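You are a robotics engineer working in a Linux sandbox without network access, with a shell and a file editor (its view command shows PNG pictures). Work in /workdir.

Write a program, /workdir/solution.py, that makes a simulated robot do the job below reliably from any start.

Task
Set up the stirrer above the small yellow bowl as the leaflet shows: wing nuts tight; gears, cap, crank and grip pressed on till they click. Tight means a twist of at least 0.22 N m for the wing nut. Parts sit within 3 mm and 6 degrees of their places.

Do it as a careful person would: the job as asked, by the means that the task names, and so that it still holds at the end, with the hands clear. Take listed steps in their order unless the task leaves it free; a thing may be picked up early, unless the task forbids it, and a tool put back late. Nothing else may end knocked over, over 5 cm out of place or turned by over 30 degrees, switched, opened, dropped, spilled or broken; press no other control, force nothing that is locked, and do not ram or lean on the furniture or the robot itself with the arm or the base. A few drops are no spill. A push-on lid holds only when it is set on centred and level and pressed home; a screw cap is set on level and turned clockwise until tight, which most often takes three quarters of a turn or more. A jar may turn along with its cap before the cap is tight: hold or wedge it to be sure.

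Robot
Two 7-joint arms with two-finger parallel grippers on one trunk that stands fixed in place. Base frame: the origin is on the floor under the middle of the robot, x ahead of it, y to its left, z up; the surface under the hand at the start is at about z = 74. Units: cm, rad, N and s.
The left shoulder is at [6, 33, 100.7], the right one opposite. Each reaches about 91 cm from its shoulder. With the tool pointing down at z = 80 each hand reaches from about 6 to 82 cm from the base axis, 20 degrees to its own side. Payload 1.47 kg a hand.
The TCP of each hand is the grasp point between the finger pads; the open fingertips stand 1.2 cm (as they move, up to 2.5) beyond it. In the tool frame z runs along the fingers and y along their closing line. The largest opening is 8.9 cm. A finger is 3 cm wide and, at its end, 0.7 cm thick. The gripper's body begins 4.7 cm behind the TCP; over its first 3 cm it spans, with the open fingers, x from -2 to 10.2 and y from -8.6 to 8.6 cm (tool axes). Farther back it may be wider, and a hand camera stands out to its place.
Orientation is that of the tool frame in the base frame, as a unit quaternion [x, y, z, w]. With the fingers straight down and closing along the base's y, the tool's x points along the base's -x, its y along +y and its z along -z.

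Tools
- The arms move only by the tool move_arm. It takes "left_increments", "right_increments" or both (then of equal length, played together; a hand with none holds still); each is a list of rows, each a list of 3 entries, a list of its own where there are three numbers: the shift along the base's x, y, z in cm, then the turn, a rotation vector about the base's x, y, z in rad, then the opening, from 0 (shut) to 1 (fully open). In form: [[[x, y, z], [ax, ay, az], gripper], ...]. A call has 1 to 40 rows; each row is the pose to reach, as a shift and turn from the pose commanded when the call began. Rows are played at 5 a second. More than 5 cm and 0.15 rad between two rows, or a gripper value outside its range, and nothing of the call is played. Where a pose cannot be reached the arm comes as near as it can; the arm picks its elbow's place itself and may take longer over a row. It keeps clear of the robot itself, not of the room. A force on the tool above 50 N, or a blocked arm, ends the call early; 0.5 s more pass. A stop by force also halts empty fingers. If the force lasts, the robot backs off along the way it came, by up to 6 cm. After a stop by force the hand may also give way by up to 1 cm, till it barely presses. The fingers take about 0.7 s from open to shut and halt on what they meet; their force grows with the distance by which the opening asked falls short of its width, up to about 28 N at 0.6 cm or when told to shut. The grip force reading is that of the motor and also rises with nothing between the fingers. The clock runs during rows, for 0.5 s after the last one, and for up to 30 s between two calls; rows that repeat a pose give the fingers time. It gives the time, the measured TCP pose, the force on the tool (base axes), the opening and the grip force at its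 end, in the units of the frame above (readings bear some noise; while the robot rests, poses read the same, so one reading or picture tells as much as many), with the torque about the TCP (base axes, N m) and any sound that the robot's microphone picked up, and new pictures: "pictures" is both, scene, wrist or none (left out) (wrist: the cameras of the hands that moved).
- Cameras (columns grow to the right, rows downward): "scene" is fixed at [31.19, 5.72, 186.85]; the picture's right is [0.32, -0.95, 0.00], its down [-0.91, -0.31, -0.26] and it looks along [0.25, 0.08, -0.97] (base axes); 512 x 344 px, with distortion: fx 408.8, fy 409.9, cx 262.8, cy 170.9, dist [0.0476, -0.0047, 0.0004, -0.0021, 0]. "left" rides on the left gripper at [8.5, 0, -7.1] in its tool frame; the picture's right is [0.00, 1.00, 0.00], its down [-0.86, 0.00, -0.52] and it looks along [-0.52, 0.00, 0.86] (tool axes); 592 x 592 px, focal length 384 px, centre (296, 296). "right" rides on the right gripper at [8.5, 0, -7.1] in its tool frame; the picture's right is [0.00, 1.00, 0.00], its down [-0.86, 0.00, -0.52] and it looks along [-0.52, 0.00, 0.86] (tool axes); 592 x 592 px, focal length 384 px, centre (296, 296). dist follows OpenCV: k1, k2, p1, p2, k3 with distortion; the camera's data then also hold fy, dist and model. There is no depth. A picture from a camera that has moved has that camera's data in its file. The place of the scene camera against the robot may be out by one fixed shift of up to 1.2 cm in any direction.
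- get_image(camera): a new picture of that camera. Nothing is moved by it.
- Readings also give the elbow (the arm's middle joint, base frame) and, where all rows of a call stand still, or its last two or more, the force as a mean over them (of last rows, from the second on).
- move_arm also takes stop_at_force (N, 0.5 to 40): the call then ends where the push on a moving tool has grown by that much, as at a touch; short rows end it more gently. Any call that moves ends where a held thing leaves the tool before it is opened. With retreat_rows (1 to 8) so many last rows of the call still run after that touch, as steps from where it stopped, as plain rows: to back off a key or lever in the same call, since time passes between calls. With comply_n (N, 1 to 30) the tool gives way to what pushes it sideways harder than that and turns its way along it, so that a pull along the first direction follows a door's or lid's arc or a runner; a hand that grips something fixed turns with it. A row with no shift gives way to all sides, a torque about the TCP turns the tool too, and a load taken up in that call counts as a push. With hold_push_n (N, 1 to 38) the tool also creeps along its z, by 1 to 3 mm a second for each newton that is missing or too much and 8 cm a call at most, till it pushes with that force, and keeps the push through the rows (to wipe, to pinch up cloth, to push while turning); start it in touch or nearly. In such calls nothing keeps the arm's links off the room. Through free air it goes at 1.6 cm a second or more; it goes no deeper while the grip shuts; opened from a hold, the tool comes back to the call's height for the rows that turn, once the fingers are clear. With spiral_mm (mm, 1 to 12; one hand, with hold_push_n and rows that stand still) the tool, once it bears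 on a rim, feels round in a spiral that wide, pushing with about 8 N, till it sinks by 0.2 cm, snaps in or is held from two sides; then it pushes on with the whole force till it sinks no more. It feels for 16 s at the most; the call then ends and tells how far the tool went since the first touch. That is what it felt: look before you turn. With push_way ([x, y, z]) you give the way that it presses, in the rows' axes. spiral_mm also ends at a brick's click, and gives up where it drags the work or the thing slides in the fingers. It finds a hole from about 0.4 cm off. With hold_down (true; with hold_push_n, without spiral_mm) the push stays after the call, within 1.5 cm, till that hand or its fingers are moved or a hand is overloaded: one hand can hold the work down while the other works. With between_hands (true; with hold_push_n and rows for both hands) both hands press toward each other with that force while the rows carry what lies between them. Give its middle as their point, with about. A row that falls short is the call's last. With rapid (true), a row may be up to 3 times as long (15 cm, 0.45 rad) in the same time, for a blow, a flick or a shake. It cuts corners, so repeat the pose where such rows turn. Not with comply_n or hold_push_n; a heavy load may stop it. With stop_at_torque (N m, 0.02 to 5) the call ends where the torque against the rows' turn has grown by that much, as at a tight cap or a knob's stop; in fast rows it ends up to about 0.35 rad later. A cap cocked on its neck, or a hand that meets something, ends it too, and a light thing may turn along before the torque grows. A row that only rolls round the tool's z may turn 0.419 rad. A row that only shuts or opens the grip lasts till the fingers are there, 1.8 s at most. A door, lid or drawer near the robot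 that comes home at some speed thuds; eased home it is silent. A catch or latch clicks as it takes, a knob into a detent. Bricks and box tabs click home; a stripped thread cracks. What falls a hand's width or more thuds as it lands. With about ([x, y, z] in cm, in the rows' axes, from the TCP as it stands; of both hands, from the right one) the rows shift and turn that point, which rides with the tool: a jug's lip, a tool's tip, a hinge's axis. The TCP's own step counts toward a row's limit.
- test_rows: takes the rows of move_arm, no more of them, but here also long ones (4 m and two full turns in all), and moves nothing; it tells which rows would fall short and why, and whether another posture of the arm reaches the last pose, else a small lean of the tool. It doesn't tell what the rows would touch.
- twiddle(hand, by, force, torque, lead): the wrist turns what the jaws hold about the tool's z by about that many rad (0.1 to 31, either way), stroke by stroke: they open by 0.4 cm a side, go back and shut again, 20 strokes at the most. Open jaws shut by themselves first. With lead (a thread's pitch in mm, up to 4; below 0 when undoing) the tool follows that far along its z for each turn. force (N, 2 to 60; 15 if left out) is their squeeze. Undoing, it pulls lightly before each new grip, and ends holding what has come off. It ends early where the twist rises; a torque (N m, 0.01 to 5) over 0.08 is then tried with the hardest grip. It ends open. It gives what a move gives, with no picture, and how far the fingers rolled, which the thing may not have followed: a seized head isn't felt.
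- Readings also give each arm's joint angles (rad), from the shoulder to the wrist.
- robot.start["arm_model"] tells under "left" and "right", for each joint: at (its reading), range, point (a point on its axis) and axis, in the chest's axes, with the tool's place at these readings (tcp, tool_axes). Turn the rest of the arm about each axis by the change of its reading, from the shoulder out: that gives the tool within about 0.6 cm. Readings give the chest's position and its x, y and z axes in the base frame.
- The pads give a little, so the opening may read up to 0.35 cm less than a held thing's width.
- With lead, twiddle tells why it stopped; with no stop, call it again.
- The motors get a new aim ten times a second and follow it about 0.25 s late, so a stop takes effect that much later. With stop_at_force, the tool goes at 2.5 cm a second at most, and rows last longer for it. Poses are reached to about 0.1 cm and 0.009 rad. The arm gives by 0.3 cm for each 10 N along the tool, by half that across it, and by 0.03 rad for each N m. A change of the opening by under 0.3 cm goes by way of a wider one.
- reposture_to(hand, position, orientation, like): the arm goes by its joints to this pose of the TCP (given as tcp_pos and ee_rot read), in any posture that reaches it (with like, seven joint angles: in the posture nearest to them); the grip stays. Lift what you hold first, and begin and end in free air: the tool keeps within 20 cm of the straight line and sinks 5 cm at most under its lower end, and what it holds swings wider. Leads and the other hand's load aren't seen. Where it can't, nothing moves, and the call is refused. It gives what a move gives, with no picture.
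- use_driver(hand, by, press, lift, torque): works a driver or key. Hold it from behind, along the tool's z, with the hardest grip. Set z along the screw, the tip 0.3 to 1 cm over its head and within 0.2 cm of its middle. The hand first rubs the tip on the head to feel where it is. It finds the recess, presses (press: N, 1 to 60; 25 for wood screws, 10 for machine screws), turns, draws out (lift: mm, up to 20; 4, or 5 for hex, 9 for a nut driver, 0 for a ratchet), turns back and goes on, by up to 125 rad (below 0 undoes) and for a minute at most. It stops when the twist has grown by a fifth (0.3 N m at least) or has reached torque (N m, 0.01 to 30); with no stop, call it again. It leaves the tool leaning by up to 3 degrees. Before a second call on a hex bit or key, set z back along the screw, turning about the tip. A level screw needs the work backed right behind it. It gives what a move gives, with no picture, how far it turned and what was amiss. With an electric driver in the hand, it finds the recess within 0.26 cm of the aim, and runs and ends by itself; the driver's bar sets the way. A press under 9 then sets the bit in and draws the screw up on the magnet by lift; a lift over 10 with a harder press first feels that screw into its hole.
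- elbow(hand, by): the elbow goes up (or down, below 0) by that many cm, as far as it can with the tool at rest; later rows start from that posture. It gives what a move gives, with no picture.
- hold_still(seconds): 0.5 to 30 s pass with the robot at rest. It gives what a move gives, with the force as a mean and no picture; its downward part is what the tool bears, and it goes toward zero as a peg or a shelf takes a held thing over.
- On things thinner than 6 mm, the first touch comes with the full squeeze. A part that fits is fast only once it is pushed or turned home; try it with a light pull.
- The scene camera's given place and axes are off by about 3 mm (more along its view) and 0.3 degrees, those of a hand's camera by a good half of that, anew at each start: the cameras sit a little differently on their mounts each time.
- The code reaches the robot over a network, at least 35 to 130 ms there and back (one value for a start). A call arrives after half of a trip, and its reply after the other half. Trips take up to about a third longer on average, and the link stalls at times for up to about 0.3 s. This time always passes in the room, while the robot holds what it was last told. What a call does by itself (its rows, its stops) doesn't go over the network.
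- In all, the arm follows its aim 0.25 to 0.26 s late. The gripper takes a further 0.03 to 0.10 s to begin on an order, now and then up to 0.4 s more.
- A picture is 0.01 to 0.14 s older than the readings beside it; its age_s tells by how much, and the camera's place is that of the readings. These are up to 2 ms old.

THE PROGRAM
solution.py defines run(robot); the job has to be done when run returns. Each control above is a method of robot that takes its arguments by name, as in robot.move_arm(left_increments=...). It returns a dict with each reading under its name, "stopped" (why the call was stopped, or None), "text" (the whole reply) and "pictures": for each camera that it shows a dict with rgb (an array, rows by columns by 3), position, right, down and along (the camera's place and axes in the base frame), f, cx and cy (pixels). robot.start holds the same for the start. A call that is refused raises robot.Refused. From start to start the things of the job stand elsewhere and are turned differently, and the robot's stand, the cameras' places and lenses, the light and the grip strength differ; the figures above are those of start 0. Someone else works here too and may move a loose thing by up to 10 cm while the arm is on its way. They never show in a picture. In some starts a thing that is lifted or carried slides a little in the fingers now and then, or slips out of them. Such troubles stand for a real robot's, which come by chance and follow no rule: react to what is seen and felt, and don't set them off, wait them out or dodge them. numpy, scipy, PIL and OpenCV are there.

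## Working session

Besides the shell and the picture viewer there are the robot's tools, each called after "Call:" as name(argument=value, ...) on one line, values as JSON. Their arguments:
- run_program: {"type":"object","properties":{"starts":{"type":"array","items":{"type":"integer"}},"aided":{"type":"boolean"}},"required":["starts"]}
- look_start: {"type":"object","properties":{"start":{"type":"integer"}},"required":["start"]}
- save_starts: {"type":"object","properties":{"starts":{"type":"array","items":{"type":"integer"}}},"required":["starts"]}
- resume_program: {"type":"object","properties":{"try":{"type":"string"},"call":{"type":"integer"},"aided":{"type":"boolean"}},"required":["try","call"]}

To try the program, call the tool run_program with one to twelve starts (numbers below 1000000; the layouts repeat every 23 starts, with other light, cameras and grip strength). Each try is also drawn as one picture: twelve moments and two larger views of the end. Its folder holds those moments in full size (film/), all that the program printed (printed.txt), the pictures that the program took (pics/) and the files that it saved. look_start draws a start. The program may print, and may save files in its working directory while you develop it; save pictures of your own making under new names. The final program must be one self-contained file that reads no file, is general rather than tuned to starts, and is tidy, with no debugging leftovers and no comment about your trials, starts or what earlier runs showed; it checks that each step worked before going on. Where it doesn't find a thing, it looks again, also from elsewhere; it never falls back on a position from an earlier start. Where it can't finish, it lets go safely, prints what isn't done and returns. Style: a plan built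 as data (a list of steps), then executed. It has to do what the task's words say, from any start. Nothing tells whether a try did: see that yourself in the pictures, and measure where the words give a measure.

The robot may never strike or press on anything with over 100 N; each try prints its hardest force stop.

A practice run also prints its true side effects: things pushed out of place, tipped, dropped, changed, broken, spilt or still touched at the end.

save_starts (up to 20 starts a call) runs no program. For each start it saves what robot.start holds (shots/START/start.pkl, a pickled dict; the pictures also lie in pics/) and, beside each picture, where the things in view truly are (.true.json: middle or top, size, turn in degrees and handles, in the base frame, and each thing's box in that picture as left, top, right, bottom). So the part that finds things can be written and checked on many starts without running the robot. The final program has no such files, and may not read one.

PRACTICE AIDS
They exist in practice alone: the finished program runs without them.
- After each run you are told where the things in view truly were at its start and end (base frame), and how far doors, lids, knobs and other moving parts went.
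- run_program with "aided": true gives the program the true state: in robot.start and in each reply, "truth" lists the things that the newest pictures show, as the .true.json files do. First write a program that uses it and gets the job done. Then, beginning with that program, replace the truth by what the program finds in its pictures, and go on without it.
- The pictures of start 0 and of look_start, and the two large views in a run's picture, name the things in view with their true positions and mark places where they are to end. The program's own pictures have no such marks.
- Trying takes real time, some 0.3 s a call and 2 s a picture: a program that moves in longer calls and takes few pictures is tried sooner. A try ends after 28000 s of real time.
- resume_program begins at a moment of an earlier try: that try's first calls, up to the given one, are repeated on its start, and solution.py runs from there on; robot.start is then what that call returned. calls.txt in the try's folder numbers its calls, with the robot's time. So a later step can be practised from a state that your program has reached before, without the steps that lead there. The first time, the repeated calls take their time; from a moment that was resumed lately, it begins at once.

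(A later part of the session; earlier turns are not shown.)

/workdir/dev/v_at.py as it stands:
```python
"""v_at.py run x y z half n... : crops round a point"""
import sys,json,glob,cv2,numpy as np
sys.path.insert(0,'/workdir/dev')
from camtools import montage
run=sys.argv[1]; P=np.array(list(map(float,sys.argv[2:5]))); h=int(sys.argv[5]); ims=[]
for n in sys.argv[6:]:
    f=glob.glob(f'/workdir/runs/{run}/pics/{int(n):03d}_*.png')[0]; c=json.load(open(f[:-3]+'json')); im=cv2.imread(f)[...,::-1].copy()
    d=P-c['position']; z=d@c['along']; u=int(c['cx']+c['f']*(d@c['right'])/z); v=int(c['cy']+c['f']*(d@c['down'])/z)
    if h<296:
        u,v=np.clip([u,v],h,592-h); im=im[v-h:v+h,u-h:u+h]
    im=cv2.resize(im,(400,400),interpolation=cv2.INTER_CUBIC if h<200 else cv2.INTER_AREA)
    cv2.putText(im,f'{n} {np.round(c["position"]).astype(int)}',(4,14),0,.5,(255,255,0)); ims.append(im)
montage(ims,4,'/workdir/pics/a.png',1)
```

View /workdir/pics/b.png

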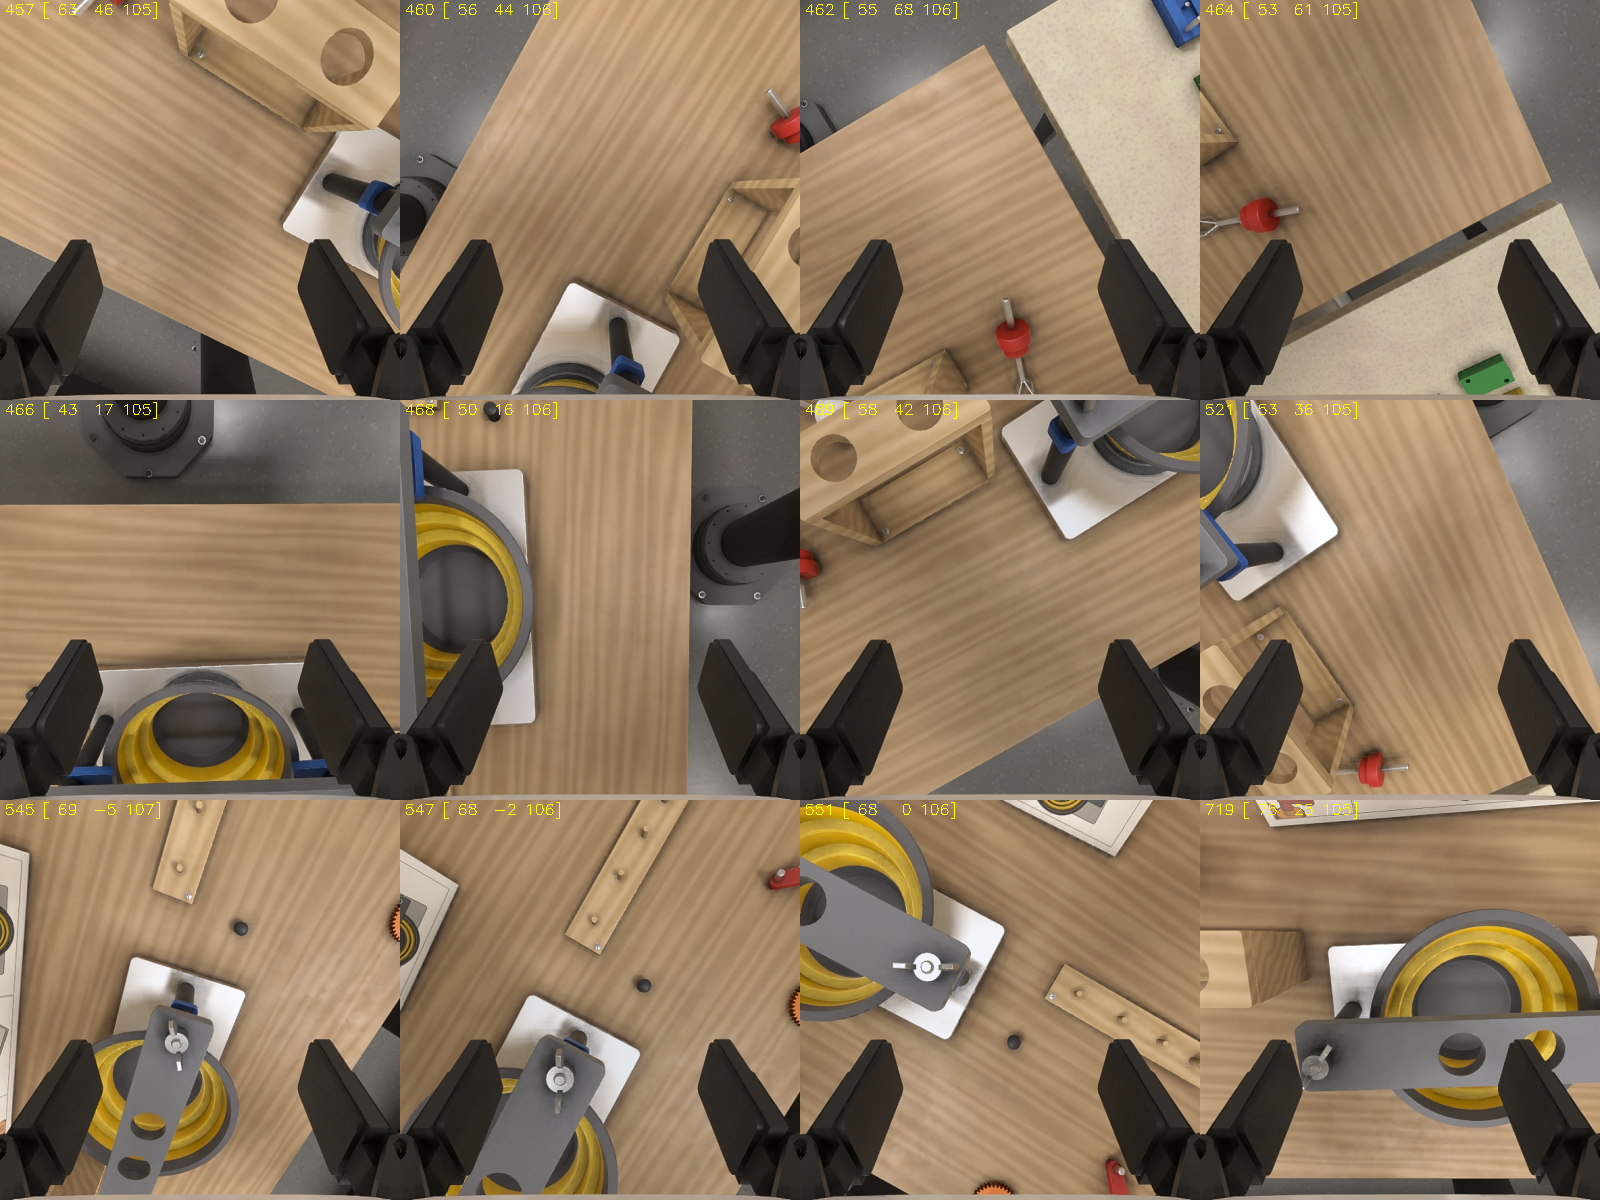

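```bash
cd /workdir; export OMP_NUM_THREADS=1 OPENBLAS_NUM_THREADS=1; python dev/v_at.py 040_start412 84 49 75 296 15 71 75 81 92 94 97 100 102 104 118 120 122 125 143 146; cp pics/a.png pics/b.png;  python dev/v_at.py 040_start412 84 49 75 296 528 530 532 535 537 539 541 543 545 548 550 553 555 557 560 564; cat src/30_sight.py
```

```text
# ---------------------------------------------------------------- sight

def edge_field(rgb):
    """The directions of a picture's edges, as vectors at twice their angle; a clear edge has length 1."""
    logs = np.log(rgb + 20)
    gx, gy = (cv2.Sobel(logs, -1, *order) / 8 for order in ((1, 0), (0, 1)))
    tensor = np.dstack([(gx * gx - gy * gy).sum(-1), 2 * (gx * gy).sum(-1)])
    return tensor / (np.linalg.norm(tensor, axis=-1, keepdims=True) + 0.008)


class View:
    """One picture of a hand's camera."""

    def __init__(self, picture, arm):
        self.arm, self.width = arm, round(arm.width, 1)
        self.rgb = np.asarray(picture["rgb"], np.float32)
        self.focal, self.middle = picture["f"], np.array([picture["cx"], picture["cy"]]) - 0.5
        axes = Rotation.from_matrix(np.array([picture[k] for k in ("right", "down", "along")]).T)
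        self.given = frame(picture["position"] - arm.camera_offset, axes.as_matrix())
        self.tool = self.given @ inverse(MOUNT)

    @property
    def pose(self):
        return self.given @ self.arm.camera_error

    def project(self, points):
        local = apply(inverse(self.pose), points)
        return local[..., :2] / np.maximum(local[..., 2:], 0.5) * self.focal + self.middle

    def on_level(self, pixels, height):
        """Where the rays through some pixels meet a level plane."""
        flat = (np.asarray(pixels, float) - self.middle) / self.focal
        rays = np.concatenate([flat, np.ones_like(flat[..., :1])], -1) @ self.pose[:3, :3].T
        return self.pose[:3, 3] + rays * (height - self.pose[2, 3]) / np.minimum(rays[..., 2:], -1e-3)

    def sample(self, image, pixels):
        pixels = np.asarray(pixels, np.float32)
        return cv2.remap(image, pixels[..., 0], pixels[..., 1], cv2.INTER_LINEAR, borderMode=cv2.BORDER_REPLICATE)

    def hulls(self, pose, solids):
        return [cv2.convexHull((16 * self.project(apply(pose, solid.points))).astype(np.int32)) for solid in solids]

    def cover(self, pose, solids, grow=0):
        """The pixels that some solids cover."""
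        mask = np.zeros(self.rgb.shape[:2], np.uint8)
        for hull in self.hulls(pose, solids):
            cv2.fillConvexPoly(mask, hull, 1, shift=4)
        return cv2.dilate(mask, np.ones((2 * grow + 1,) * 2, np.uint8))

    def unblocked(self):
        """The pixels that the hand leaves free."""
        mask = 1 - self.cover(self.tool, finger_solids(self.width), 5)
        mask[-22:] = 0
        return mask

    def tones(self):
        """The logarithms of red against green, of blue against green, and of green."""
        logs = np.log(cv2.GaussianBlur(self.rgb, (0, 0), 0.7) + 4)
        return np.dstack([logs[..., 0] - logs[..., 1], logs[..., 2] - logs[..., 1], logs[..., 1]])

    def colours(self):
        """Masks of the colours, judged against the table's wood."""
        wood = (np.abs(self.tones[..., :2] - self.arm.tint) < (0.12, 0.15)).all(-1) & (self.tones[..., 2] > 3.8)
        red, blue, light = np.moveaxis(self.tones, -1, 0)
        tint = np.median(self.tones[wood, :2], 0) if wood.mean() > 0.15 else self.arm.tint
        red, blue = red - tint[0], blue - tint[1]
        light = light - (np.median(light[wood]) if wood.mean() > 0.03 else np.log(self.rgb.mean()))
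        masks = {"black": (red < 0.02) & (red > -0.3) & ((light < -0.3) & (blue > 0.15) | (light < -0.75)),
                 "grey": (red < -0.07) & (red > -0.3) & (blue > 0.11) & (light > -0.6),
                 "white": (red < -0.05) & (red > -0.3) & (blue > 0.07) & (light > -0.25),
                 "blue": (red < -0.3) & (blue > 0.45),
                 "orange": (red > 0.2) & (blue < -0.07) & (light > -1.2) & (blue < 0.3 - 0.6 * red),
                 "red": (red > 0.36) & (blue > -0.15),
                 "wood": (np.abs(red) < 0.1) & (np.abs(blue) < 0.11) & (light > -0.6)}
        return {name: mask.astype(np.uint8) & self.unblocked for name, mask in masks.items()}

    def glitter(self):
        """How strong the fine contrast is, as on thin bright metal, from 0 to 1."""
        light = np.log(self.rgb.mean(-1) + 20)
        detail = np.abs(cv2.GaussianBlur(light, (0, 0), 0.8) - cv2.medianBlur(cv2.medianBlur(light, 5), 5))
        return np.clip(cv2.GaussianBlur(detail, (0, 0), 2) / 0.08, 0, 1) * self.unblocked

    def edges(self):
        return cv2.GaussianBlur(edge_field(self.rgb) * self.unblocked[..., None], (0, 0), 1.5)

    def shows(self, points, others=(), margin=0.12):
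        """Which points lie in the picture and behind neither the fingers nor other things."""
        pixels = self.project(points)
        seen = ((pixels > 6) & (pixels < np.array(self.rgb.shape[1::-1]) - 7)).all(-1)
        blockers = [Thing(Shape("fingers", finger_solids(self.width)), self.tool)]
        if len(others) and seen.any():
            eye, middle = self.pose[:3, 3], points.mean(0)
            aside = np.linalg.norm(np.cross([other.heart - eye for other in others], unit(middle - eye)), axis=1)
            aside -= np.linalg.norm(points - middle, axis=1).max() + margin
            blockers += [other for other, distance in zip(others, aside) if distance < other.shape.radius]
        for blocker in blockers:
            back, shape = inverse(blocker.pose), blocker.shape
            eye, local = apply(back, self.pose[:3, 3]), apply(back, points)
            hidden = np.any([solid.hides(eye, local, margin) for solid in shape.solids + shape.wires], axis=0)
            seen &= ~hidden if shape.mouth is None else ~hidden | shape.through_mouth(eye, local)
        return seen


def outline(thing, view, others=()):
    """Points along the visible edges of a thing, and the outward directions there in the picture."""
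    eye = apply(inverse(thing.pose), view.pose[:3, 3])
    loops = [(solid.points, solid) for solid in thing.shape.solids]
    loops += [(rim, None) for rim in thing.shape.rims if unit(eye - rim[0])[2] * (1 if rim[0, 2] else -1) > 0.25]
    points, normals = [], []
    for loop, own in loops:
        pixels = view.project(apply(thing.pose, loop))
        order = cv2.convexHull(pixels.astype(np.float32), returnPoints=False).ravel()
        order = np.r_[order, order[0]]
        sides = np.diff(pixels[order], axis=0)
        ends = np.r_[0, np.cumsum(np.linalg.norm(sides, axis=1) + 1e-9)]
        along = np.arange(0.5, ends[-1], max(2.5, ends[-1] / 150))
        side = np.searchsorted(ends, along) - 1
        share = ((along - ends[side]) / np.diff(ends)[side])[:, None]
        local = loop[order[side]] * (1 - share) + loop[order[side + 1]] * share
        free = np.ones(len(local), bool)
        if thing.shape.mouth is not None and not own:
            free = thing.shape.through_mouth(eye, local)
        else:
            for solid in thing.shape.solids + thing.shape.wires:
                if solid is not own:
                    free &= ~solid.hides(eye, local, 0.02 if own else -0.03)
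        points.append(local[free])
        normals.append((sides[side, ::-1] * (1, -1) / np.diff(ends)[side, None])[free])
    points, normals = apply(thing.pose, np.vstack(points)), np.vstack(normals)
    seen = view.shows(points, [other for other in others if other is not thing])
    return points[seen], normals[seen]


def edge_offsets(view, pixels, normals, reach):
    """How far along each normal the clearest edge lies, and how clear it is (0 to 1)."""
    steps = np.arange(-reach - 1, reach + 1.01, 0.5)
    line = pixels[:, None] + normals[:, None] * steps[:, None]
    across = normals[:, None, ::-1] * (0.8, -0.8)
    profile = sum(view.sample(view.rgb, line + k * across) for k in (-1, 0, 1)) / 3
    level = (profile[:, 2:] + profile[:, :-2]).mean(-1) / 2
    strength = np.linalg.norm(profile[:, 2:] - profile[:, :-2], axis=-1) / np.sqrt(level.mean(1, keepdims=True) + 20)
    peaks = (strength[:, 1:-1] >= strength[:, 2:]) & (strength[:, 1:-1] >= strength[:, :-2])
    liking = peaks * strength[:, 1:-1] / (1 + (steps[2:-2] / reach) ** 2)
    rows, best = np.arange(len(pixels)), liking.argmax(1) + 1
    low, top, high = (strength[rows, best + k] for k in (-1, 0, 1))
    offsets = steps[best + 1] + 0.25 * np.clip((high - low) / (2 * top - low - high + 1e-6), -1, 1)
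    return offsets, np.clip(top - 0.4, 0, 1.5) / 1.5 * peaks[rows, best - 1]


def finger_outline(view):
    """Points along the straight edges of the wide open fingers, and their normals in the picture."""
    points, normals = [], []
    for edge, side in itertools.product(FINGER_EDGES, (1, -1)):
        ends = apply(view.tool, edge * (1, side, 1))
        line = np.linspace(*ends, 3 + int(2 * np.linalg.norm(edge[1] - edge[0])))
        points.append(line)
        normals += [unit(np.diff(view.project(ends), axis=0)[0])[::-1] * (1, -1)] * len(line)
    return np.vstack(points), np.array(normals)


def edge_equations(points, normals, view, reach):
    """How far edges are missed, the weights of that, and its slopes by a point's place and the camera's pose."""
    if len(points) < 6:
        return np.zeros(0), np.zeros(0), np.zeros((0, 3)), np.zeros((0, 6))
    offsets, clarity = edge_offsets(view, view.project(points), normals, reach)
    local = apply(inverse(view.pose), points)
    slope = np.c_[normals, -(normals * local[:, :2]).sum(1) / local[:, 2]] * view.focal / local[:, 2:]
    weights = clarity / (1 + (offsets / (0.4 * reach)) ** 2) ** 2
    return offsets, weights, slope @ view.pose[:3, :3].T, -np.c_[slope, np.cross(local, slope)]


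def stiffness(spreads, axes=np.eye(3), lever=np.zeros(3)):
    """The weight of a prior on a pose, from its spreads (cm and rad) along and about axes through a point."""
    local = np.kron(np.eye(2), axes.T) @ np.block([[np.eye(3), np.cross(lever, np.eye(3))], [np.zeros((3, 3)), np.eye(3)]])
    return local.T @ np.diag(1 / np.square(spreads)) @ local


FLAT = stiffness((3, 3, 0.01, 0.002, 0.002, 0.5))
PROPPED = stiffness((3, 3, 0.5, 0.15, 0.15, 0.5))
DRAPED = stiffness((3, 3, 0.05, 0.05, 0.05, 0.5))
SURE = 0.42             # a match that leaves no doubt
CAMERA = stiffness((0.15, 0.15, 0.15, 0.003, 0.003, 0.003))


def fit(things, views, others=(), reaches=(5, 4, 3, 2, 2), priors=None, arms=()):
    """Moves things, and the cameras of the given arms on their mounts, till the edges in the views agree."""
    priors = [FLAT] * len(things) if priors is None else priors
    origins = [thing.pose for thing in things]
    size = 6 * (len(things) + len(arms))
    for reach in reaches:
        matrix, vector = np.zeros((size, size)), np.zeros(size)
        drifts = [difference(thing.pose, origin) for thing, origin in zip(things, origins)]
        drifts += [difference(arm.camera_error, np.eye(4)) for arm in arms]
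        for k, (prior, drift) in enumerate(zip(priors + [CAMERA] * len(arms), drifts)):
            matrix[6 * k:6 * k + 6, 6 * k:6 * k + 6], vector[6 * k:6 * k + 6] = prior, -prior @ drift
        for view in views:
            mount = 6 * (len(things) + arms.index(view.arm)) + np.arange(6) if view.arm in arms else None
            terms = []
            for k, thing in enumerate(things):
                points, normals = outline(thing, view, others)
                offsets, weights, by_place, by_camera = edge_equations(points, normals, view, reach)
                slopes = np.c_[by_place, np.cross(points[:len(offsets)] - thing.pose[:3, 3], by_place)]
                terms.append((6 * k + np.arange(6), slopes, offsets, weights) if mount is None else
                             (np.r_[6 * k + np.arange(6), mount], np.c_[slopes, by_camera], offsets, weights))
            if mount is not None and view.width > FULL_WIDTH - 0.1:
                offsets, weights, _, by_camera = edge_equations(*finger_outline(view), view, reach)
                terms.append((mount, by_camera, offsets, 0.5 * weights))
            for columns, slopes, offsets, weights in terms:
                matrix[np.ix_(columns, columns)] += slopes.T @ (slopes * weights[:, None])
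                vector[columns] += slopes.T @ (weights * offsets)
        steps = np.linalg.solve(matrix, vector).reshape(-1, 6)
        for thing, step in zip(things, steps):
            thing.pose = moved(thing.pose, step)
        for arm, step in zip(arms, steps[len(things):]):
            arm.camera_error = moved(arm.camera_error, step)


def edge_match(things, views, others=()):
    """The share of the outlines of some things that the views bear out."""
    weights = np.concatenate([[]] + [edge_equations(*outline(thing, view, others), view, 3)[1]
                                     for thing in things for view in views])
    return weights.sum() / (len(weights) + 10)


def moves_about(point, ways, *amounts):
    """All moves made up of some amounts along some ways; a way is a shift and a turn about the point."""
    steps = np.array(list(itertools.product(*amounts))) @ np.array(ways)
    moves = np.tile(np.eye(4), (len(steps), 1, 1))
    moves[:, :3, :3] = Rotation.from_rotvec(steps[:, 3:]).as_matrix()
    moves[:, :3, 3] = steps[:, :3] + point - moves[:, :3, :3] @ point
    return moves


def edge_scores(thing, view, others, moves):
    """How much of a thing's outline lies along a view's edges after each of some small moves, and its pixels then."""
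    points, normals = outline(thing, view, others)
    pixels = view.project(points @ np.swapaxes(moves[:, :3, :3], 1, 2) + moves[:, None, :3, 3])
    if not len(points):
        return np.zeros(len(moves)), pixels
    doubled = np.c_[normals[:, 0] ** 2 - normals[:, 1] ** 2, 2 * normals.prod(1)]
    return (view.sample(view.edges, pixels) * doubled).sum((1, 2)), pixels


def silhouette(thing, view):
    """A window of the picture round a thing's coloured pieces, and the pixels in it that they cover."""
    hulls = view.hulls(thing.pose, thing.shape.solids[:thing.shape.painted])
    pixels, size = np.vstack(hulls)[:, 0] // 16, np.array(view.unblocked.shape[::-1])
    low = np.clip(pixels.min(0) - 8, 0, size - 1)
    high = np.clip(pixels.max(0) + 9, low + 1, size)
    window = np.s_[low[1]:high[1], low[0]:high[0]]
    inside = np.zeros((high - low)[::-1], np.uint8)
    for hull in hulls:
        cv2.fillConvexPoly(inside, (hull - 16 * low).astype(np.int32), 1, shift=4)
    return window, inside & view.unblocked[window]


def colour_match(thing, view):
    """How well a thing's silhouette and its colour's patch cover each other."""
    window, inside = silhouette(thing, view)
    patch = view.colours[thing.shape.colour][window] & cv2.dilate(inside, np.ones((11, 11), np.uint8))
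    return np.count_nonzero(inside & patch) / (np.count_nonzero(inside | patch) + 5)


def likeness(thing, view):
    """A coarse match: the colour, and for a beater the glitter of its wires."""
    merit = colour_match(thing, view)
    if thing.shape.colour and thing.shape.wires:
        line = np.outer(np.r_[-10.5:-2:0.4, 2:4.5:0.4], Z)
        merit *= 0.5 + 0.6 * view.sample(view.glitter, view.project(apply(thing.pose, line))[None]).mean()
    return merit


def settle(thing, views):
    """Shifts and tips a thing that may lie propped up for as long as its coarse match grows."""
    best = sum(likeness(thing, view) for view in views)
    across = np.cross(Z, thing.pose[:3, 2] + 0.1 * thing.pose[:3, 0])
    ways = np.vstack([np.eye(6)[:3], np.r_[0, 0, 0, 0.15 * Z], np.r_[0, 0, 0, 0.15 * unit(across)]])
    for size in (0.6, 0.6, 0.3, 0.3, 0.15):
        for way, sign in itertools.product(ways if len(views) > 1 else ways[[0, 1, 3]], (1, -1)):
            trial = Thing(thing.shape, moved(thing.pose, sign * size * way))
            merit = sum(likeness(trial, view) for view in views)
            if merit > best + 0.002 and apply(trial.pose, thing.shape.points)[:, 2].min() > TABLE - 0.3:
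                best, thing.pose = merit, trial.pose


def showing(thing, views, others=()):
    """The views in which the middle of a thing is not hidden."""
    others = [other for other in others if other is not thing]
    return [view for view in views if view.shows(thing.heart[None], others)[0]]


def match(thing, views, others=()):
    """How sure it is that a thing is where it is thought to be, from 0 to 1."""
    edges = edge_match([thing], views, others)
    if not thing.shape.colour:
        return edges
    patches = sorted(colour_match(thing, view) for view in views)
    trust = 0.25 if thing.shape is NUT else 0.5     # bright metal mirrors what is round it
    return edges ** (1 - trust) * np.mean(patches[len(patches) // 3:]) ** trust if patches else 0.0


def resting(shape, rest, yaw, xy=(0, 0), level=TABLE):
    """The pose of a thing that lies in one of its ways, with its middle over a point."""
    pose = turn(Z * yaw) @ turn(Y * rest[0]) @ turn(X * rest[1])
    pose[:2, 3] = xy - apply(pose, shape.heart)[:2]
    pose[2, 3] = level - apply(pose, shape.points)[:, 2].min()
    return pose


def find_large(shape, views, middle, span, others=(), yaws=None):
    """Finds a large thing within a span about a point by the level edges on its first solid."""
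    scale, top = 3, shape.solids[0].points[:, 2].max()
    half = int(np.abs(shape.solids[0].points[:, :2]).max() * 1.45 * scale)
    xs, ys = (c + np.arange(-s * scale - half, s * scale + half + 1) / scale for c, s in zip(middle, span))
    grid = np.stack([*np.meshgrid(xs, ys), np.full((len(ys), len(xs)), TABLE + top)], -1)
    edges, count = 0, 0.5
    for view in views:
        pixels = view.project(grid)
        free = np.pad(view.unblocked[2:-2, 2:-2], 2)
        for other in others:
            free &= 1 - view.cover(other.pose, other.shape.solids + other.shape.wires, 3)
        seen = view.sample(free, pixels)[..., None]
        edges = edges + seen * edge_field(view.sample(cv2.GaussianBlur(view.rgb, (0, 0), 1), pixels))
        count = count + seen
    edges = cv2.GaussianBlur((edges / count).astype(np.float32), (0, 0), 0.8)
    points, normals = [], []
    for loop in [shape.solids[0].points] + [rim for rim in shape.rims if abs(rim[0, 2] - top) < 0.6]:
        loop = cv2.convexHull(loop[:, :2].astype(np.float32))[:, 0]
        for a, b in zip(loop, np.roll(loop, -1, 0)):
            line = np.linspace(a, b, int(np.linalg.norm(b - a) * scale) + 1, endpoint=False)
            points += list(line)
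            normals += [math.atan2(*(b - a)[::-1]) + QUARTER] * len(line)
    found = []
    for yaw in np.arange(0, shape.period + 0.01, 0.04) if yaws is None else yaws:
        column, row = (np.array(points) @ turn(Z * yaw)[:2, :2].T * scale + half).round().astype(int).T
        template = np.zeros((2 * half + 1, 2 * half + 1, 2), np.float32)
        template[row, column] = np.c_[np.cos(2 * (np.array(normals) + yaw)), np.sin(2 * (np.array(normals) + yaw))]
        _, best, _, (column, row) = cv2.minMaxLoc(cv2.matchTemplate(edges, template, cv2.TM_CCORR))
        found.append((best, xs[column + half], ys[row + half], yaw))
    _, x, y, yaw = max(found)
    thing = Thing(shape, shift(x, y, TABLE) @ turn(Z * yaw))
    fit([thing], views, others, (8, 6, 4, 3, 2))
    return thing


def yaws_for(shape, rest):
    """The turns about the plumb line that have to be tried for a thing that lies in one of its ways."""
    period = shape.period if not any(np.sin(rest).round(2)) else 2 * np.pi
    return np.arange(0, period + 0.01, min(0.6 / shape.radius + 0.03, 0.3))


def among(spots, point, margin):
    """Whether a point lies over one of some spots."""
    return np.abs(spots - point)[:, :2].max(1).min() < margin


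def patch_guesses(shapes, view, others, spots):
    """Things on the table that would explain the patches of their colour in a view, each with its merit."""
    mask = view.colours[shapes[0].colour].copy()
    if shapes[0].colour in ("grey", "white"):
        for other in others:
            if other.shape in (BASE, BRIDGE, LEAFLET):
                mask &= 1 - view.cover(other.pose, other.shape.solids, 2)
    mask = cv2.morphologyEx(mask, cv2.MORPH_CLOSE, np.ones((3, 3), np.uint8))
    if shapes[0] is not NUT:
        mask = cv2.morphologyEx(mask, cv2.MORPH_OPEN, np.ones((5, 5), np.uint8))
    _, _, stats, centres = cv2.connectedComponentsWithStats(mask)
    for area, centre in zip(stats[1:, cv2.CC_STAT_AREA], centres[1:]):
        spot = view.on_level(centre, TABLE + 1)
        size = area * (np.linalg.norm(spot - view.pose[:3, 3]) / view.focal) ** 2
        if not 0.6 < size < 45 or not among(spots, spot, 1.5):
            continue
        for shape in shapes:
            for rest in shape.rests:
                things = [centred(Thing(shape, resting(shape, rest, yaw)), view, centre) for yaw in yaws_for(shape, rest)]
                merit, thing = max(((likeness(thing, view), thing) for thing in things), key=lambda guess: guess[0])
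                if merit > (0.2 if shape is NUT else 0.4):
                    yield merit, thing


def coloured_spots(shape, rest, views, others, spots):
    """Spots over which the views show the colour of a thing that may lie there: the likeliest, well apart."""
    hearts = spots + Z * (Thing(shape, resting(shape, rest, 0)).heart[2] - TABLE)
    shares, counts = np.zeros(len(spots)), np.full(len(spots), 0.3)
    patches = [view.sample(cv2.GaussianBlur(1.0 * view.colours[shape.colour], (0, 0), 3.5),
                           np.resize(view.project(hearts), (len(spots) // 100 + 1, 100, 2))).ravel()[:len(spots)]
               for view in views]
    some = np.flatnonzero(np.max(patches, axis=0) > 0.3)
    for view, patch in zip(views, patches):
        seen = some[view.shows(hearts[some], others)]
        shares[seen], counts[seen] = shares[seen] + patch[seen], counts[seen] + 1
    votes = shares / counts
    while votes.max() > (0.22 if shape is NUT else 0.4):
        spot = spots[votes.argmax()]
        votes[np.abs(spots - spot).max(1) < 1.2] = 0
        yield spot


def edge_guesses(shape, views, others, spots):
    """Things that would explain the edges round the spots with their colour, each with its merit."""
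    span = np.linspace(-1, 1, 11)
    moves = moves_about(np.zeros(3), np.eye(6)[:2], span, span)
    for rest in shape.rests:
        guesses = []
        for spot in itertools.islice(coloured_spots(shape, rest, views, others, spots), 150):
            things = [Thing(shape, resting(shape, rest, yaw, spot[:2], spot[2])) for yaw in yaws_for(shape, rest)]
            near = sorted(showing(things[0], views, others), key=lambda view: np.linalg.norm(view.pose[:3, 3] - spot))
            scores = np.zeros((len(things), len(moves)))
            for row, thing in zip(scores, things):
                sums, pixels = zip(*[edge_scores(thing, view, (), moves) for view in near[:3]]) if near else ((), ())
                row += sum(sums) / (sum(some.shape[1] for some in pixels) + 20)
            k, move = np.unravel_index(scores.argmax(), scores.shape)
            guesses.append((scores.max(), Thing(shape, moves[move] @ things[k].pose)))
        yield from sorted(guesses, key=lambda guess: -guess[0])[:8]


def centred(thing, view, pixel):
    """Shifts a thing on its level till the middle of its silhouette falls on a pixel."""
    height = thing.heart[2]
    spot = view.on_level(pixel, height)
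    thing.pose = frame(spot - thing.heart) @ thing.pose
    (rows, columns), inside = silhouette(thing, view)
    if inside.any():
        middle = np.mean(np.nonzero(inside), axis=1)[::-1] + (columns.start, rows.start)
        thing.pose = frame(spot - view.on_level(middle, height)) @ thing.pose
    return thing


def reversed_thing(thing):
    """The thing turned end for end about its middle."""
    return Thing(thing.shape, frame(thing.heart) @ turn(Z * np.pi) @ frame(-thing.heart) @ thing.pose)


def judged(thing, views, others, prior=FLAT):
    """Fits a thing to the views that show it, and notes how well they agree."""
    views = showing(thing, views, others)
    fit([thing], views, others, (7, 5, 3, 2), [prior])
    thing.merit = match(thing, views, others) * len(views) / (len(views) + 0.2)
    return thing


def refined(guesses, views, others):
    """Fits of the best guesses: as they lie flat or on a low thing and, if they are long and that is poor, lean."""
    tried = []
    for _, guess in sorted(guesses, key=lambda guess: -guess[0]):
        shape, axis, seen = guess.shape, guess.pose[:3, 2], showing(guess, views, others)
        if sum(other.shape is shape and np.linalg.norm(guess.heart - other.heart) < 0.8 and axis @ other.pose[:3, 2] > 0.95
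               for other in tried) >= 2:
            continue
        tried.append(guess)
        flat, lifted = judged(Thing(shape, guess.pose), seen, others), draped(guess, others)
        yield flat
        if lifted:
            yield judged(lifted, views, others, DRAPED)
        if shape is CLAMP or abs(axis[2]) < 0.5 and shape in (CAP, GRIP):
            yield judged(reversed_thing(guess), seen, others)
        if len(seen) > 1 and flat.merit < SURE + 0.15 and shape in (RED, WHITE, CRANK, PILLAR):
            leaning = Thing(shape, guess.pose)
            settle(leaning, seen)
            judged(leaning, seen, others, PROPPED).merit -= 0.1 if leaning.cloud[:, 2].min() > TABLE - 0.3 else 1
            yield leaning


def draped(thing, others):
    """The thing as it would lie on the low things under it, or None if they would not lift it."""
    ground = np.vstack([(0, 0, TABLE)] + [other.cloud for other in others])
    ground, cloud = ground[ground[:, 2] < TABLE + 2.5], thing.cloud
    gaps, nearest = cKDTree(ground[:, :2]).query(cloud[:, :2], 12)
    sunk = np.where(gaps < 0.4, ground[nearest, 2], TABLE).max(1) - cloud[:, 2]
    middle, slopes = cloud.mean(0), corners(*[np.linspace(-0.5, 0.5, 41)] * 2, (0,))
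    lifts = (sunk - slopes @ (cloud - middle).T).max(1) + 0.1 * np.linalg.norm(slopes, axis=1)
    change = frame(middle + Z * lifts.min()) @ turn(np.cross(slopes[lifts.argmin()], Z)) @ frame(-middle)
    return Thing(thing.shape, change @ thing.pose) if lifts.min() > 0.2 else None


def chosen(candidates, wanted, others, least):
    """The best of some candidates that stay clear of each other, as far as they are wanted."""
    found, taken, missing = [], [thing for thing in others if thing.shape in LOOSE], list(wanted)
    for thing in sorted(candidates, key=lambda thing: -thing.merit):
        if thing.merit > least and not any(overlap(thing, other) for other in taken):
            taken.append(thing)
            if thing.shape in missing:
                missing.remove(thing.shape)
                found.append(thing)
    return found, missing


def find_small(wanted, views, others, spots):
    """Finds as many things of each shape as the wanted list names, as far as the views show them on some spots."""
    candidates = []
    for colour in {shape.colour for shape in wanted}:
        shapes = [shape for shape in LOOSE if shape.colour == colour]
        guesses = [guess for view in views for guess in patch_guesses(shapes, view, others, spots)]
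        candidates += refined(guesses, views, others)
    sure, missing = chosen([thing for thing in candidates if among(spots, thing.heart, 0.3)], wanted, others, SURE)
    for shape in set(missing):
        candidates += refined(edge_guesses(shape, views, others + sure, spots), views, others)
    candidates = [thing for thing in candidates if among(spots, thing.heart, 0.8)]
    for _ in range(2):
        found = chosen(candidates, wanted, others, 0.3)[0]
        for thing in found:
            rest = others + [other for other in found if other is not thing]
            lifted = draped(thing, rest)
            if lifted:
                best = max(judged(thing, views, rest), judged(lifted, views, rest, DRAPED), key=lambda seen: seen.merit)
                thing.pose, thing.merit = best.pose, best.merit
    return found


def overlap(one, other):
    """Whether the middle of either thing lies within the other."""
    return any(solid.distance(apply(inverse(a.pose), b.heart)) < 0.4
               for a, b in ((one, other), (other, one)) for solid in a.shape.solids + a.shape.wires)
```

View /workdir/pics/b.png

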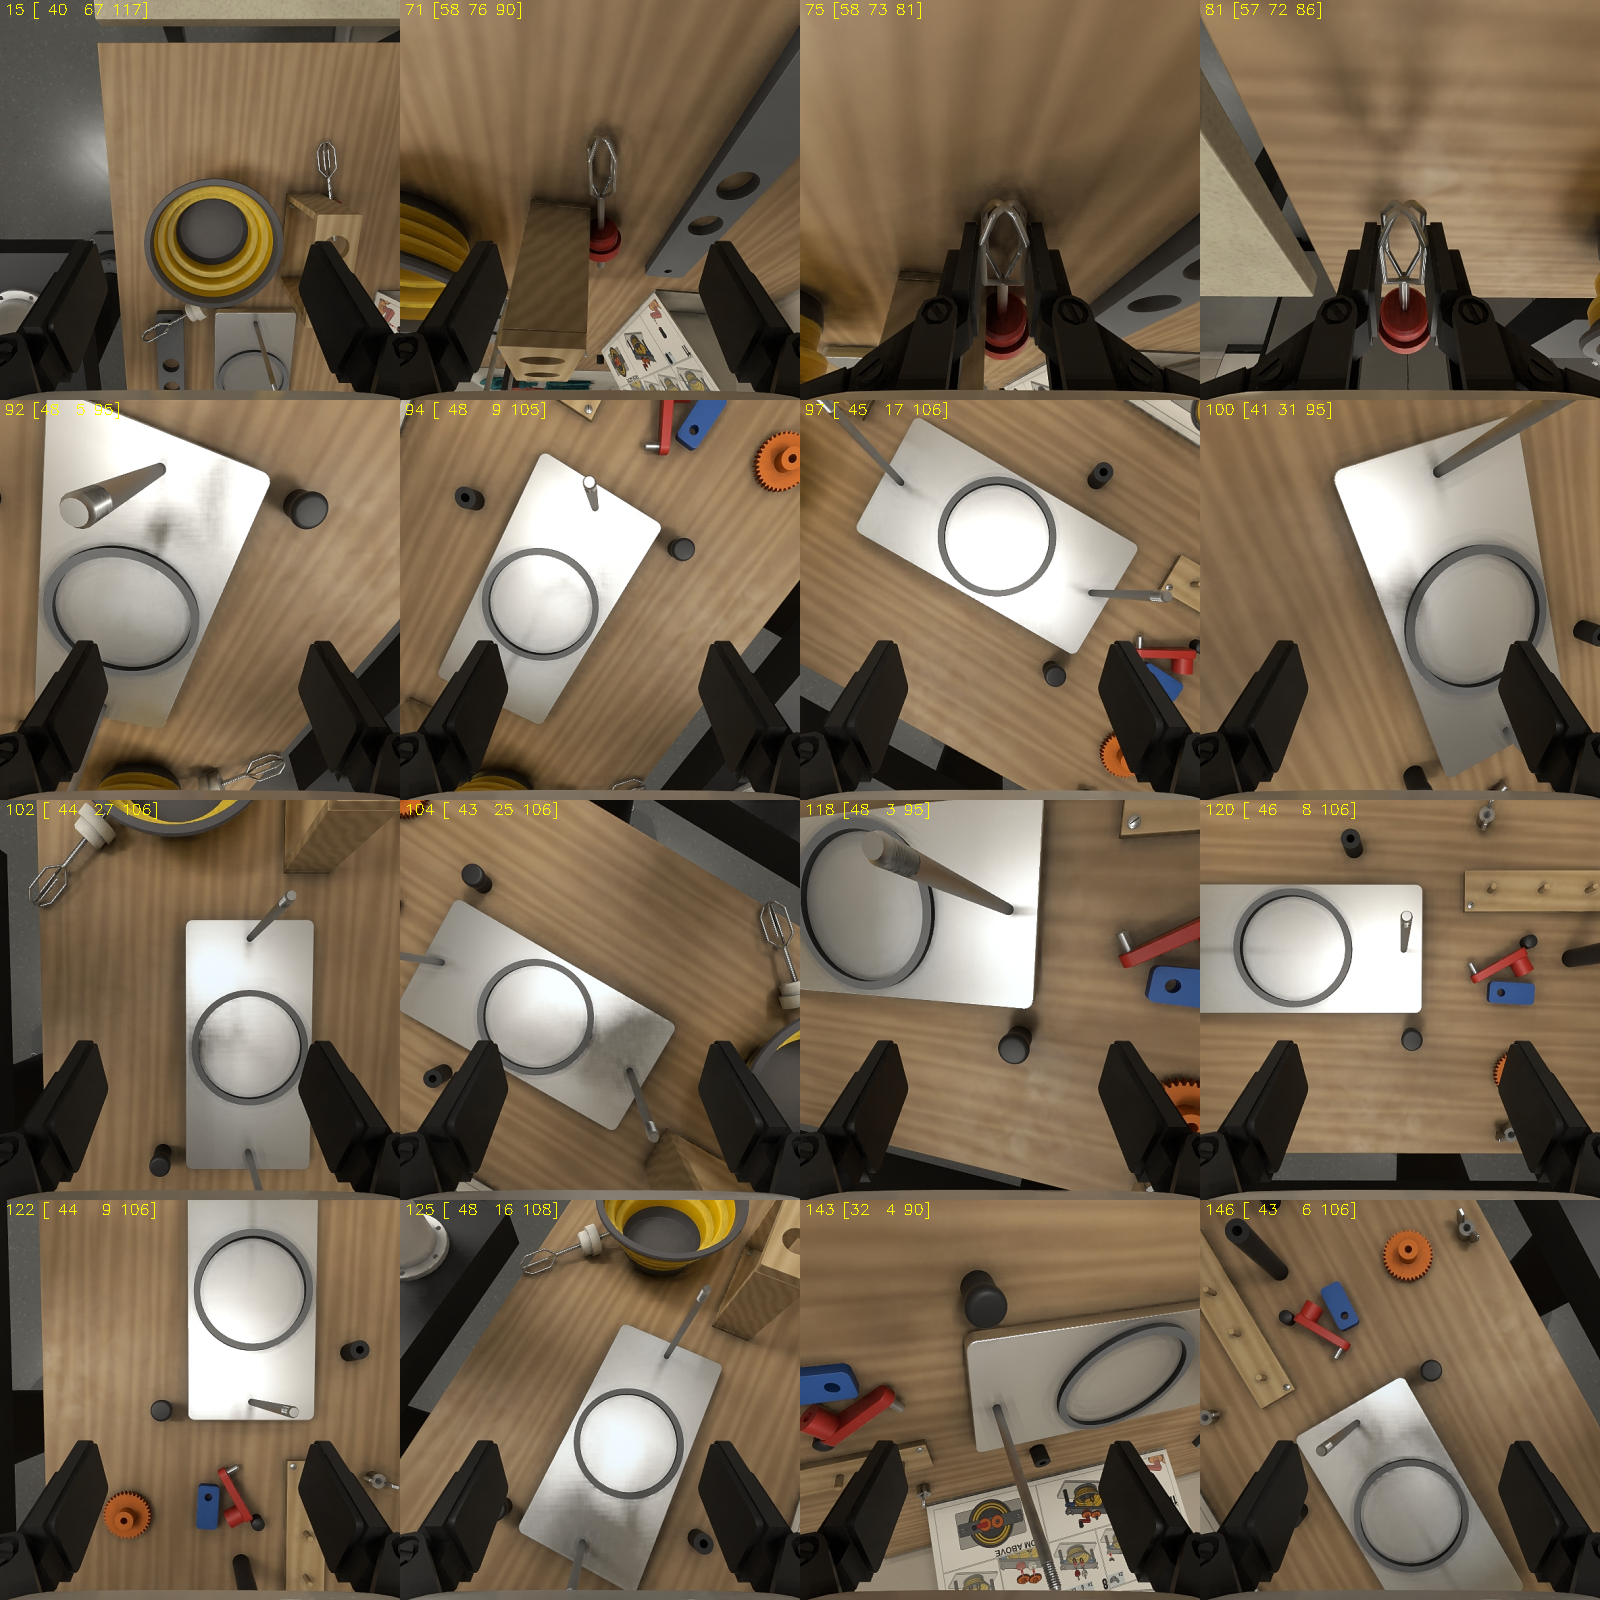

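View /workdir/pics/a.png

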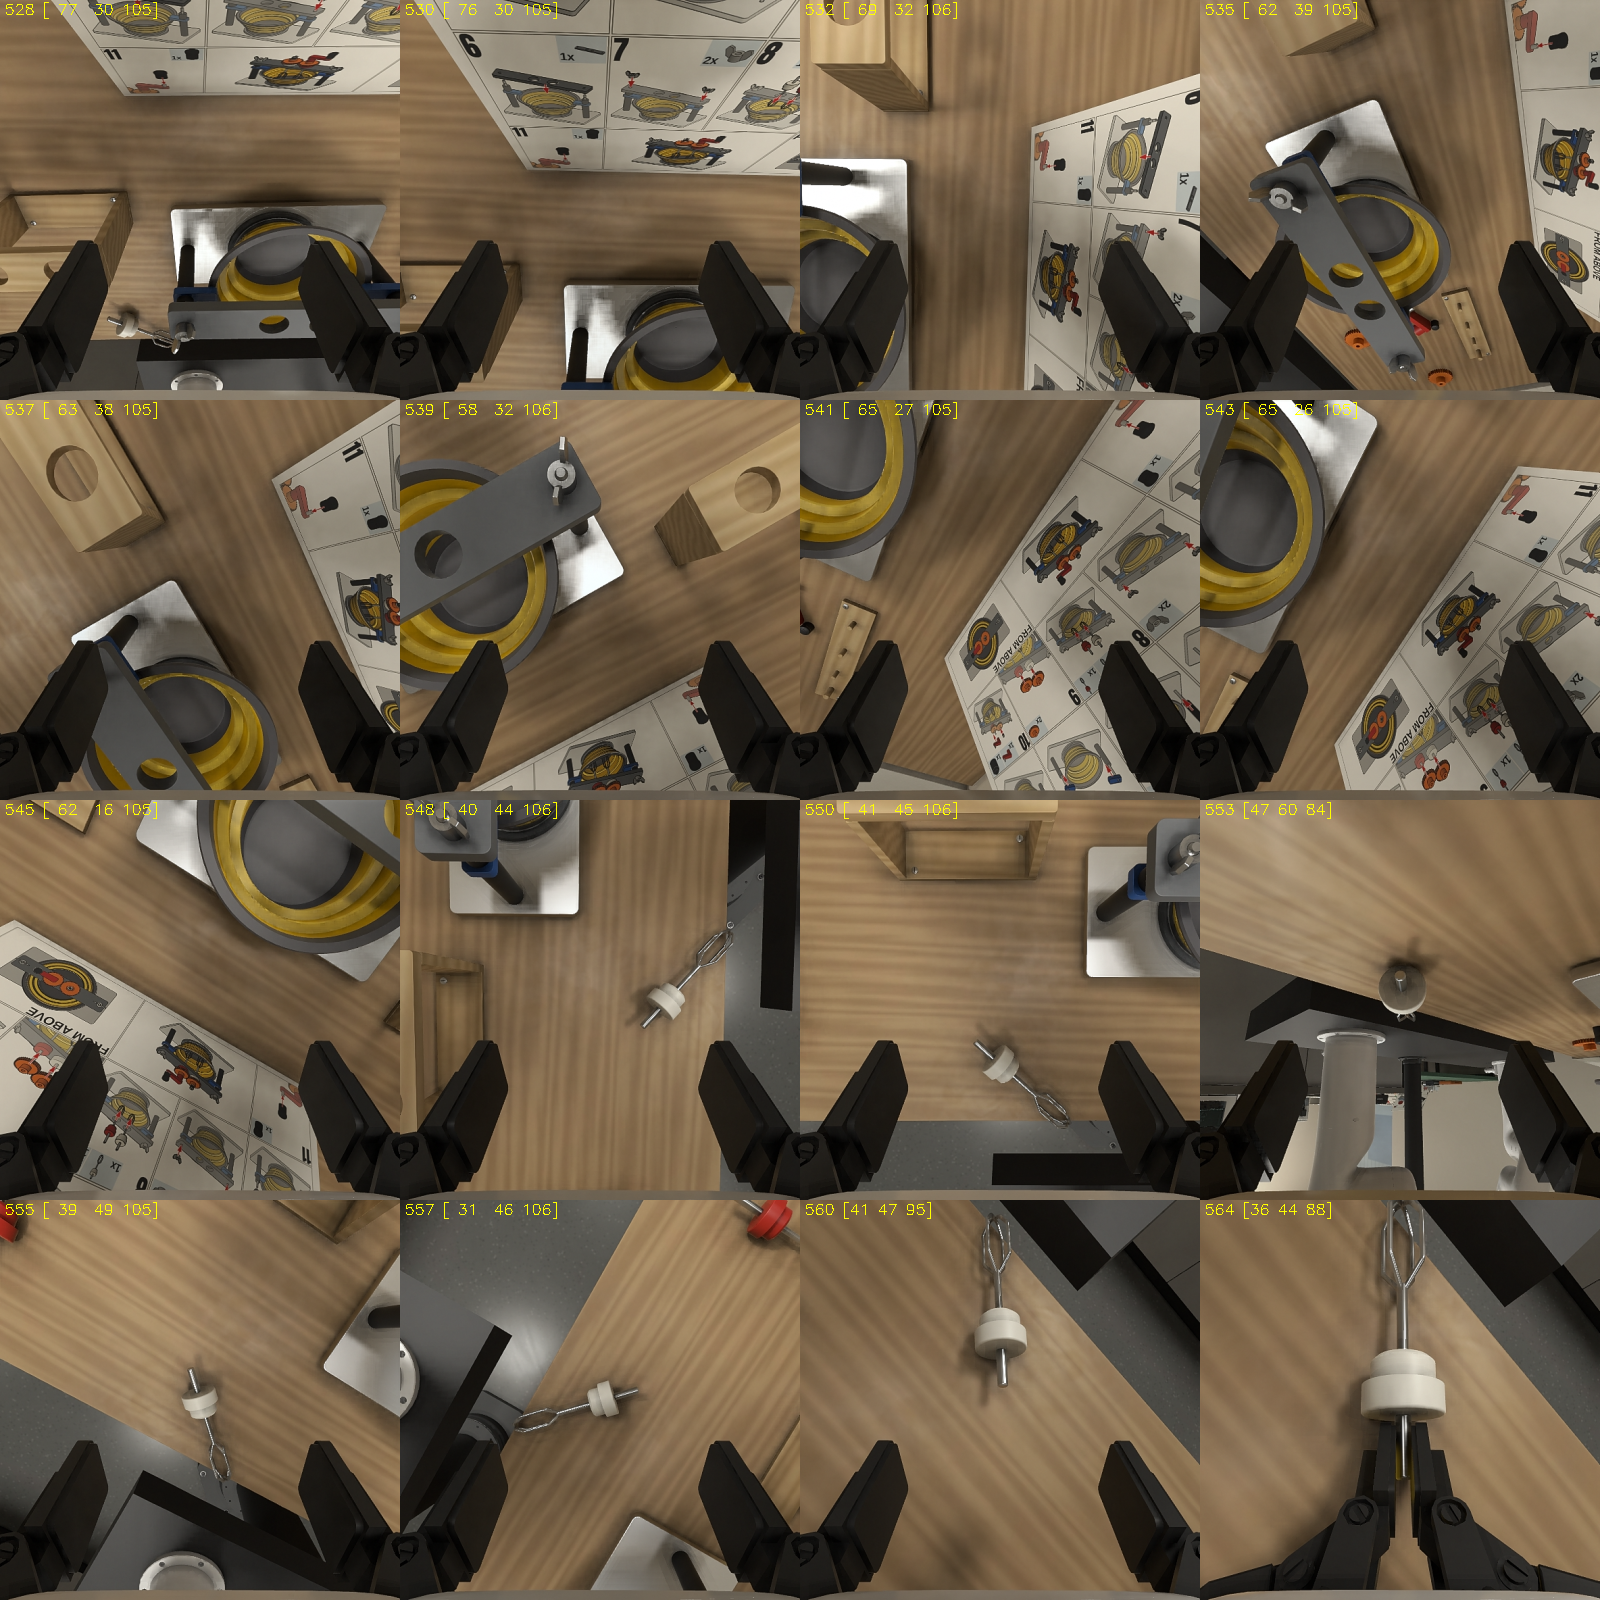

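Call:
save_starts(starts=[412,414,415])

```text
shots/412: start.pkl, pics/000_scene.true.json, pics/000_right.true.json, pics/000_left.true.json
shots/414: start.pkl, pics/000_scene.true.json, pics/000_right.true.json, pics/000_left.true.json
shots/415: start.pkl, pics/000_scene.true.json, pics/000_right.true.json, pics/000_left.true.json
```

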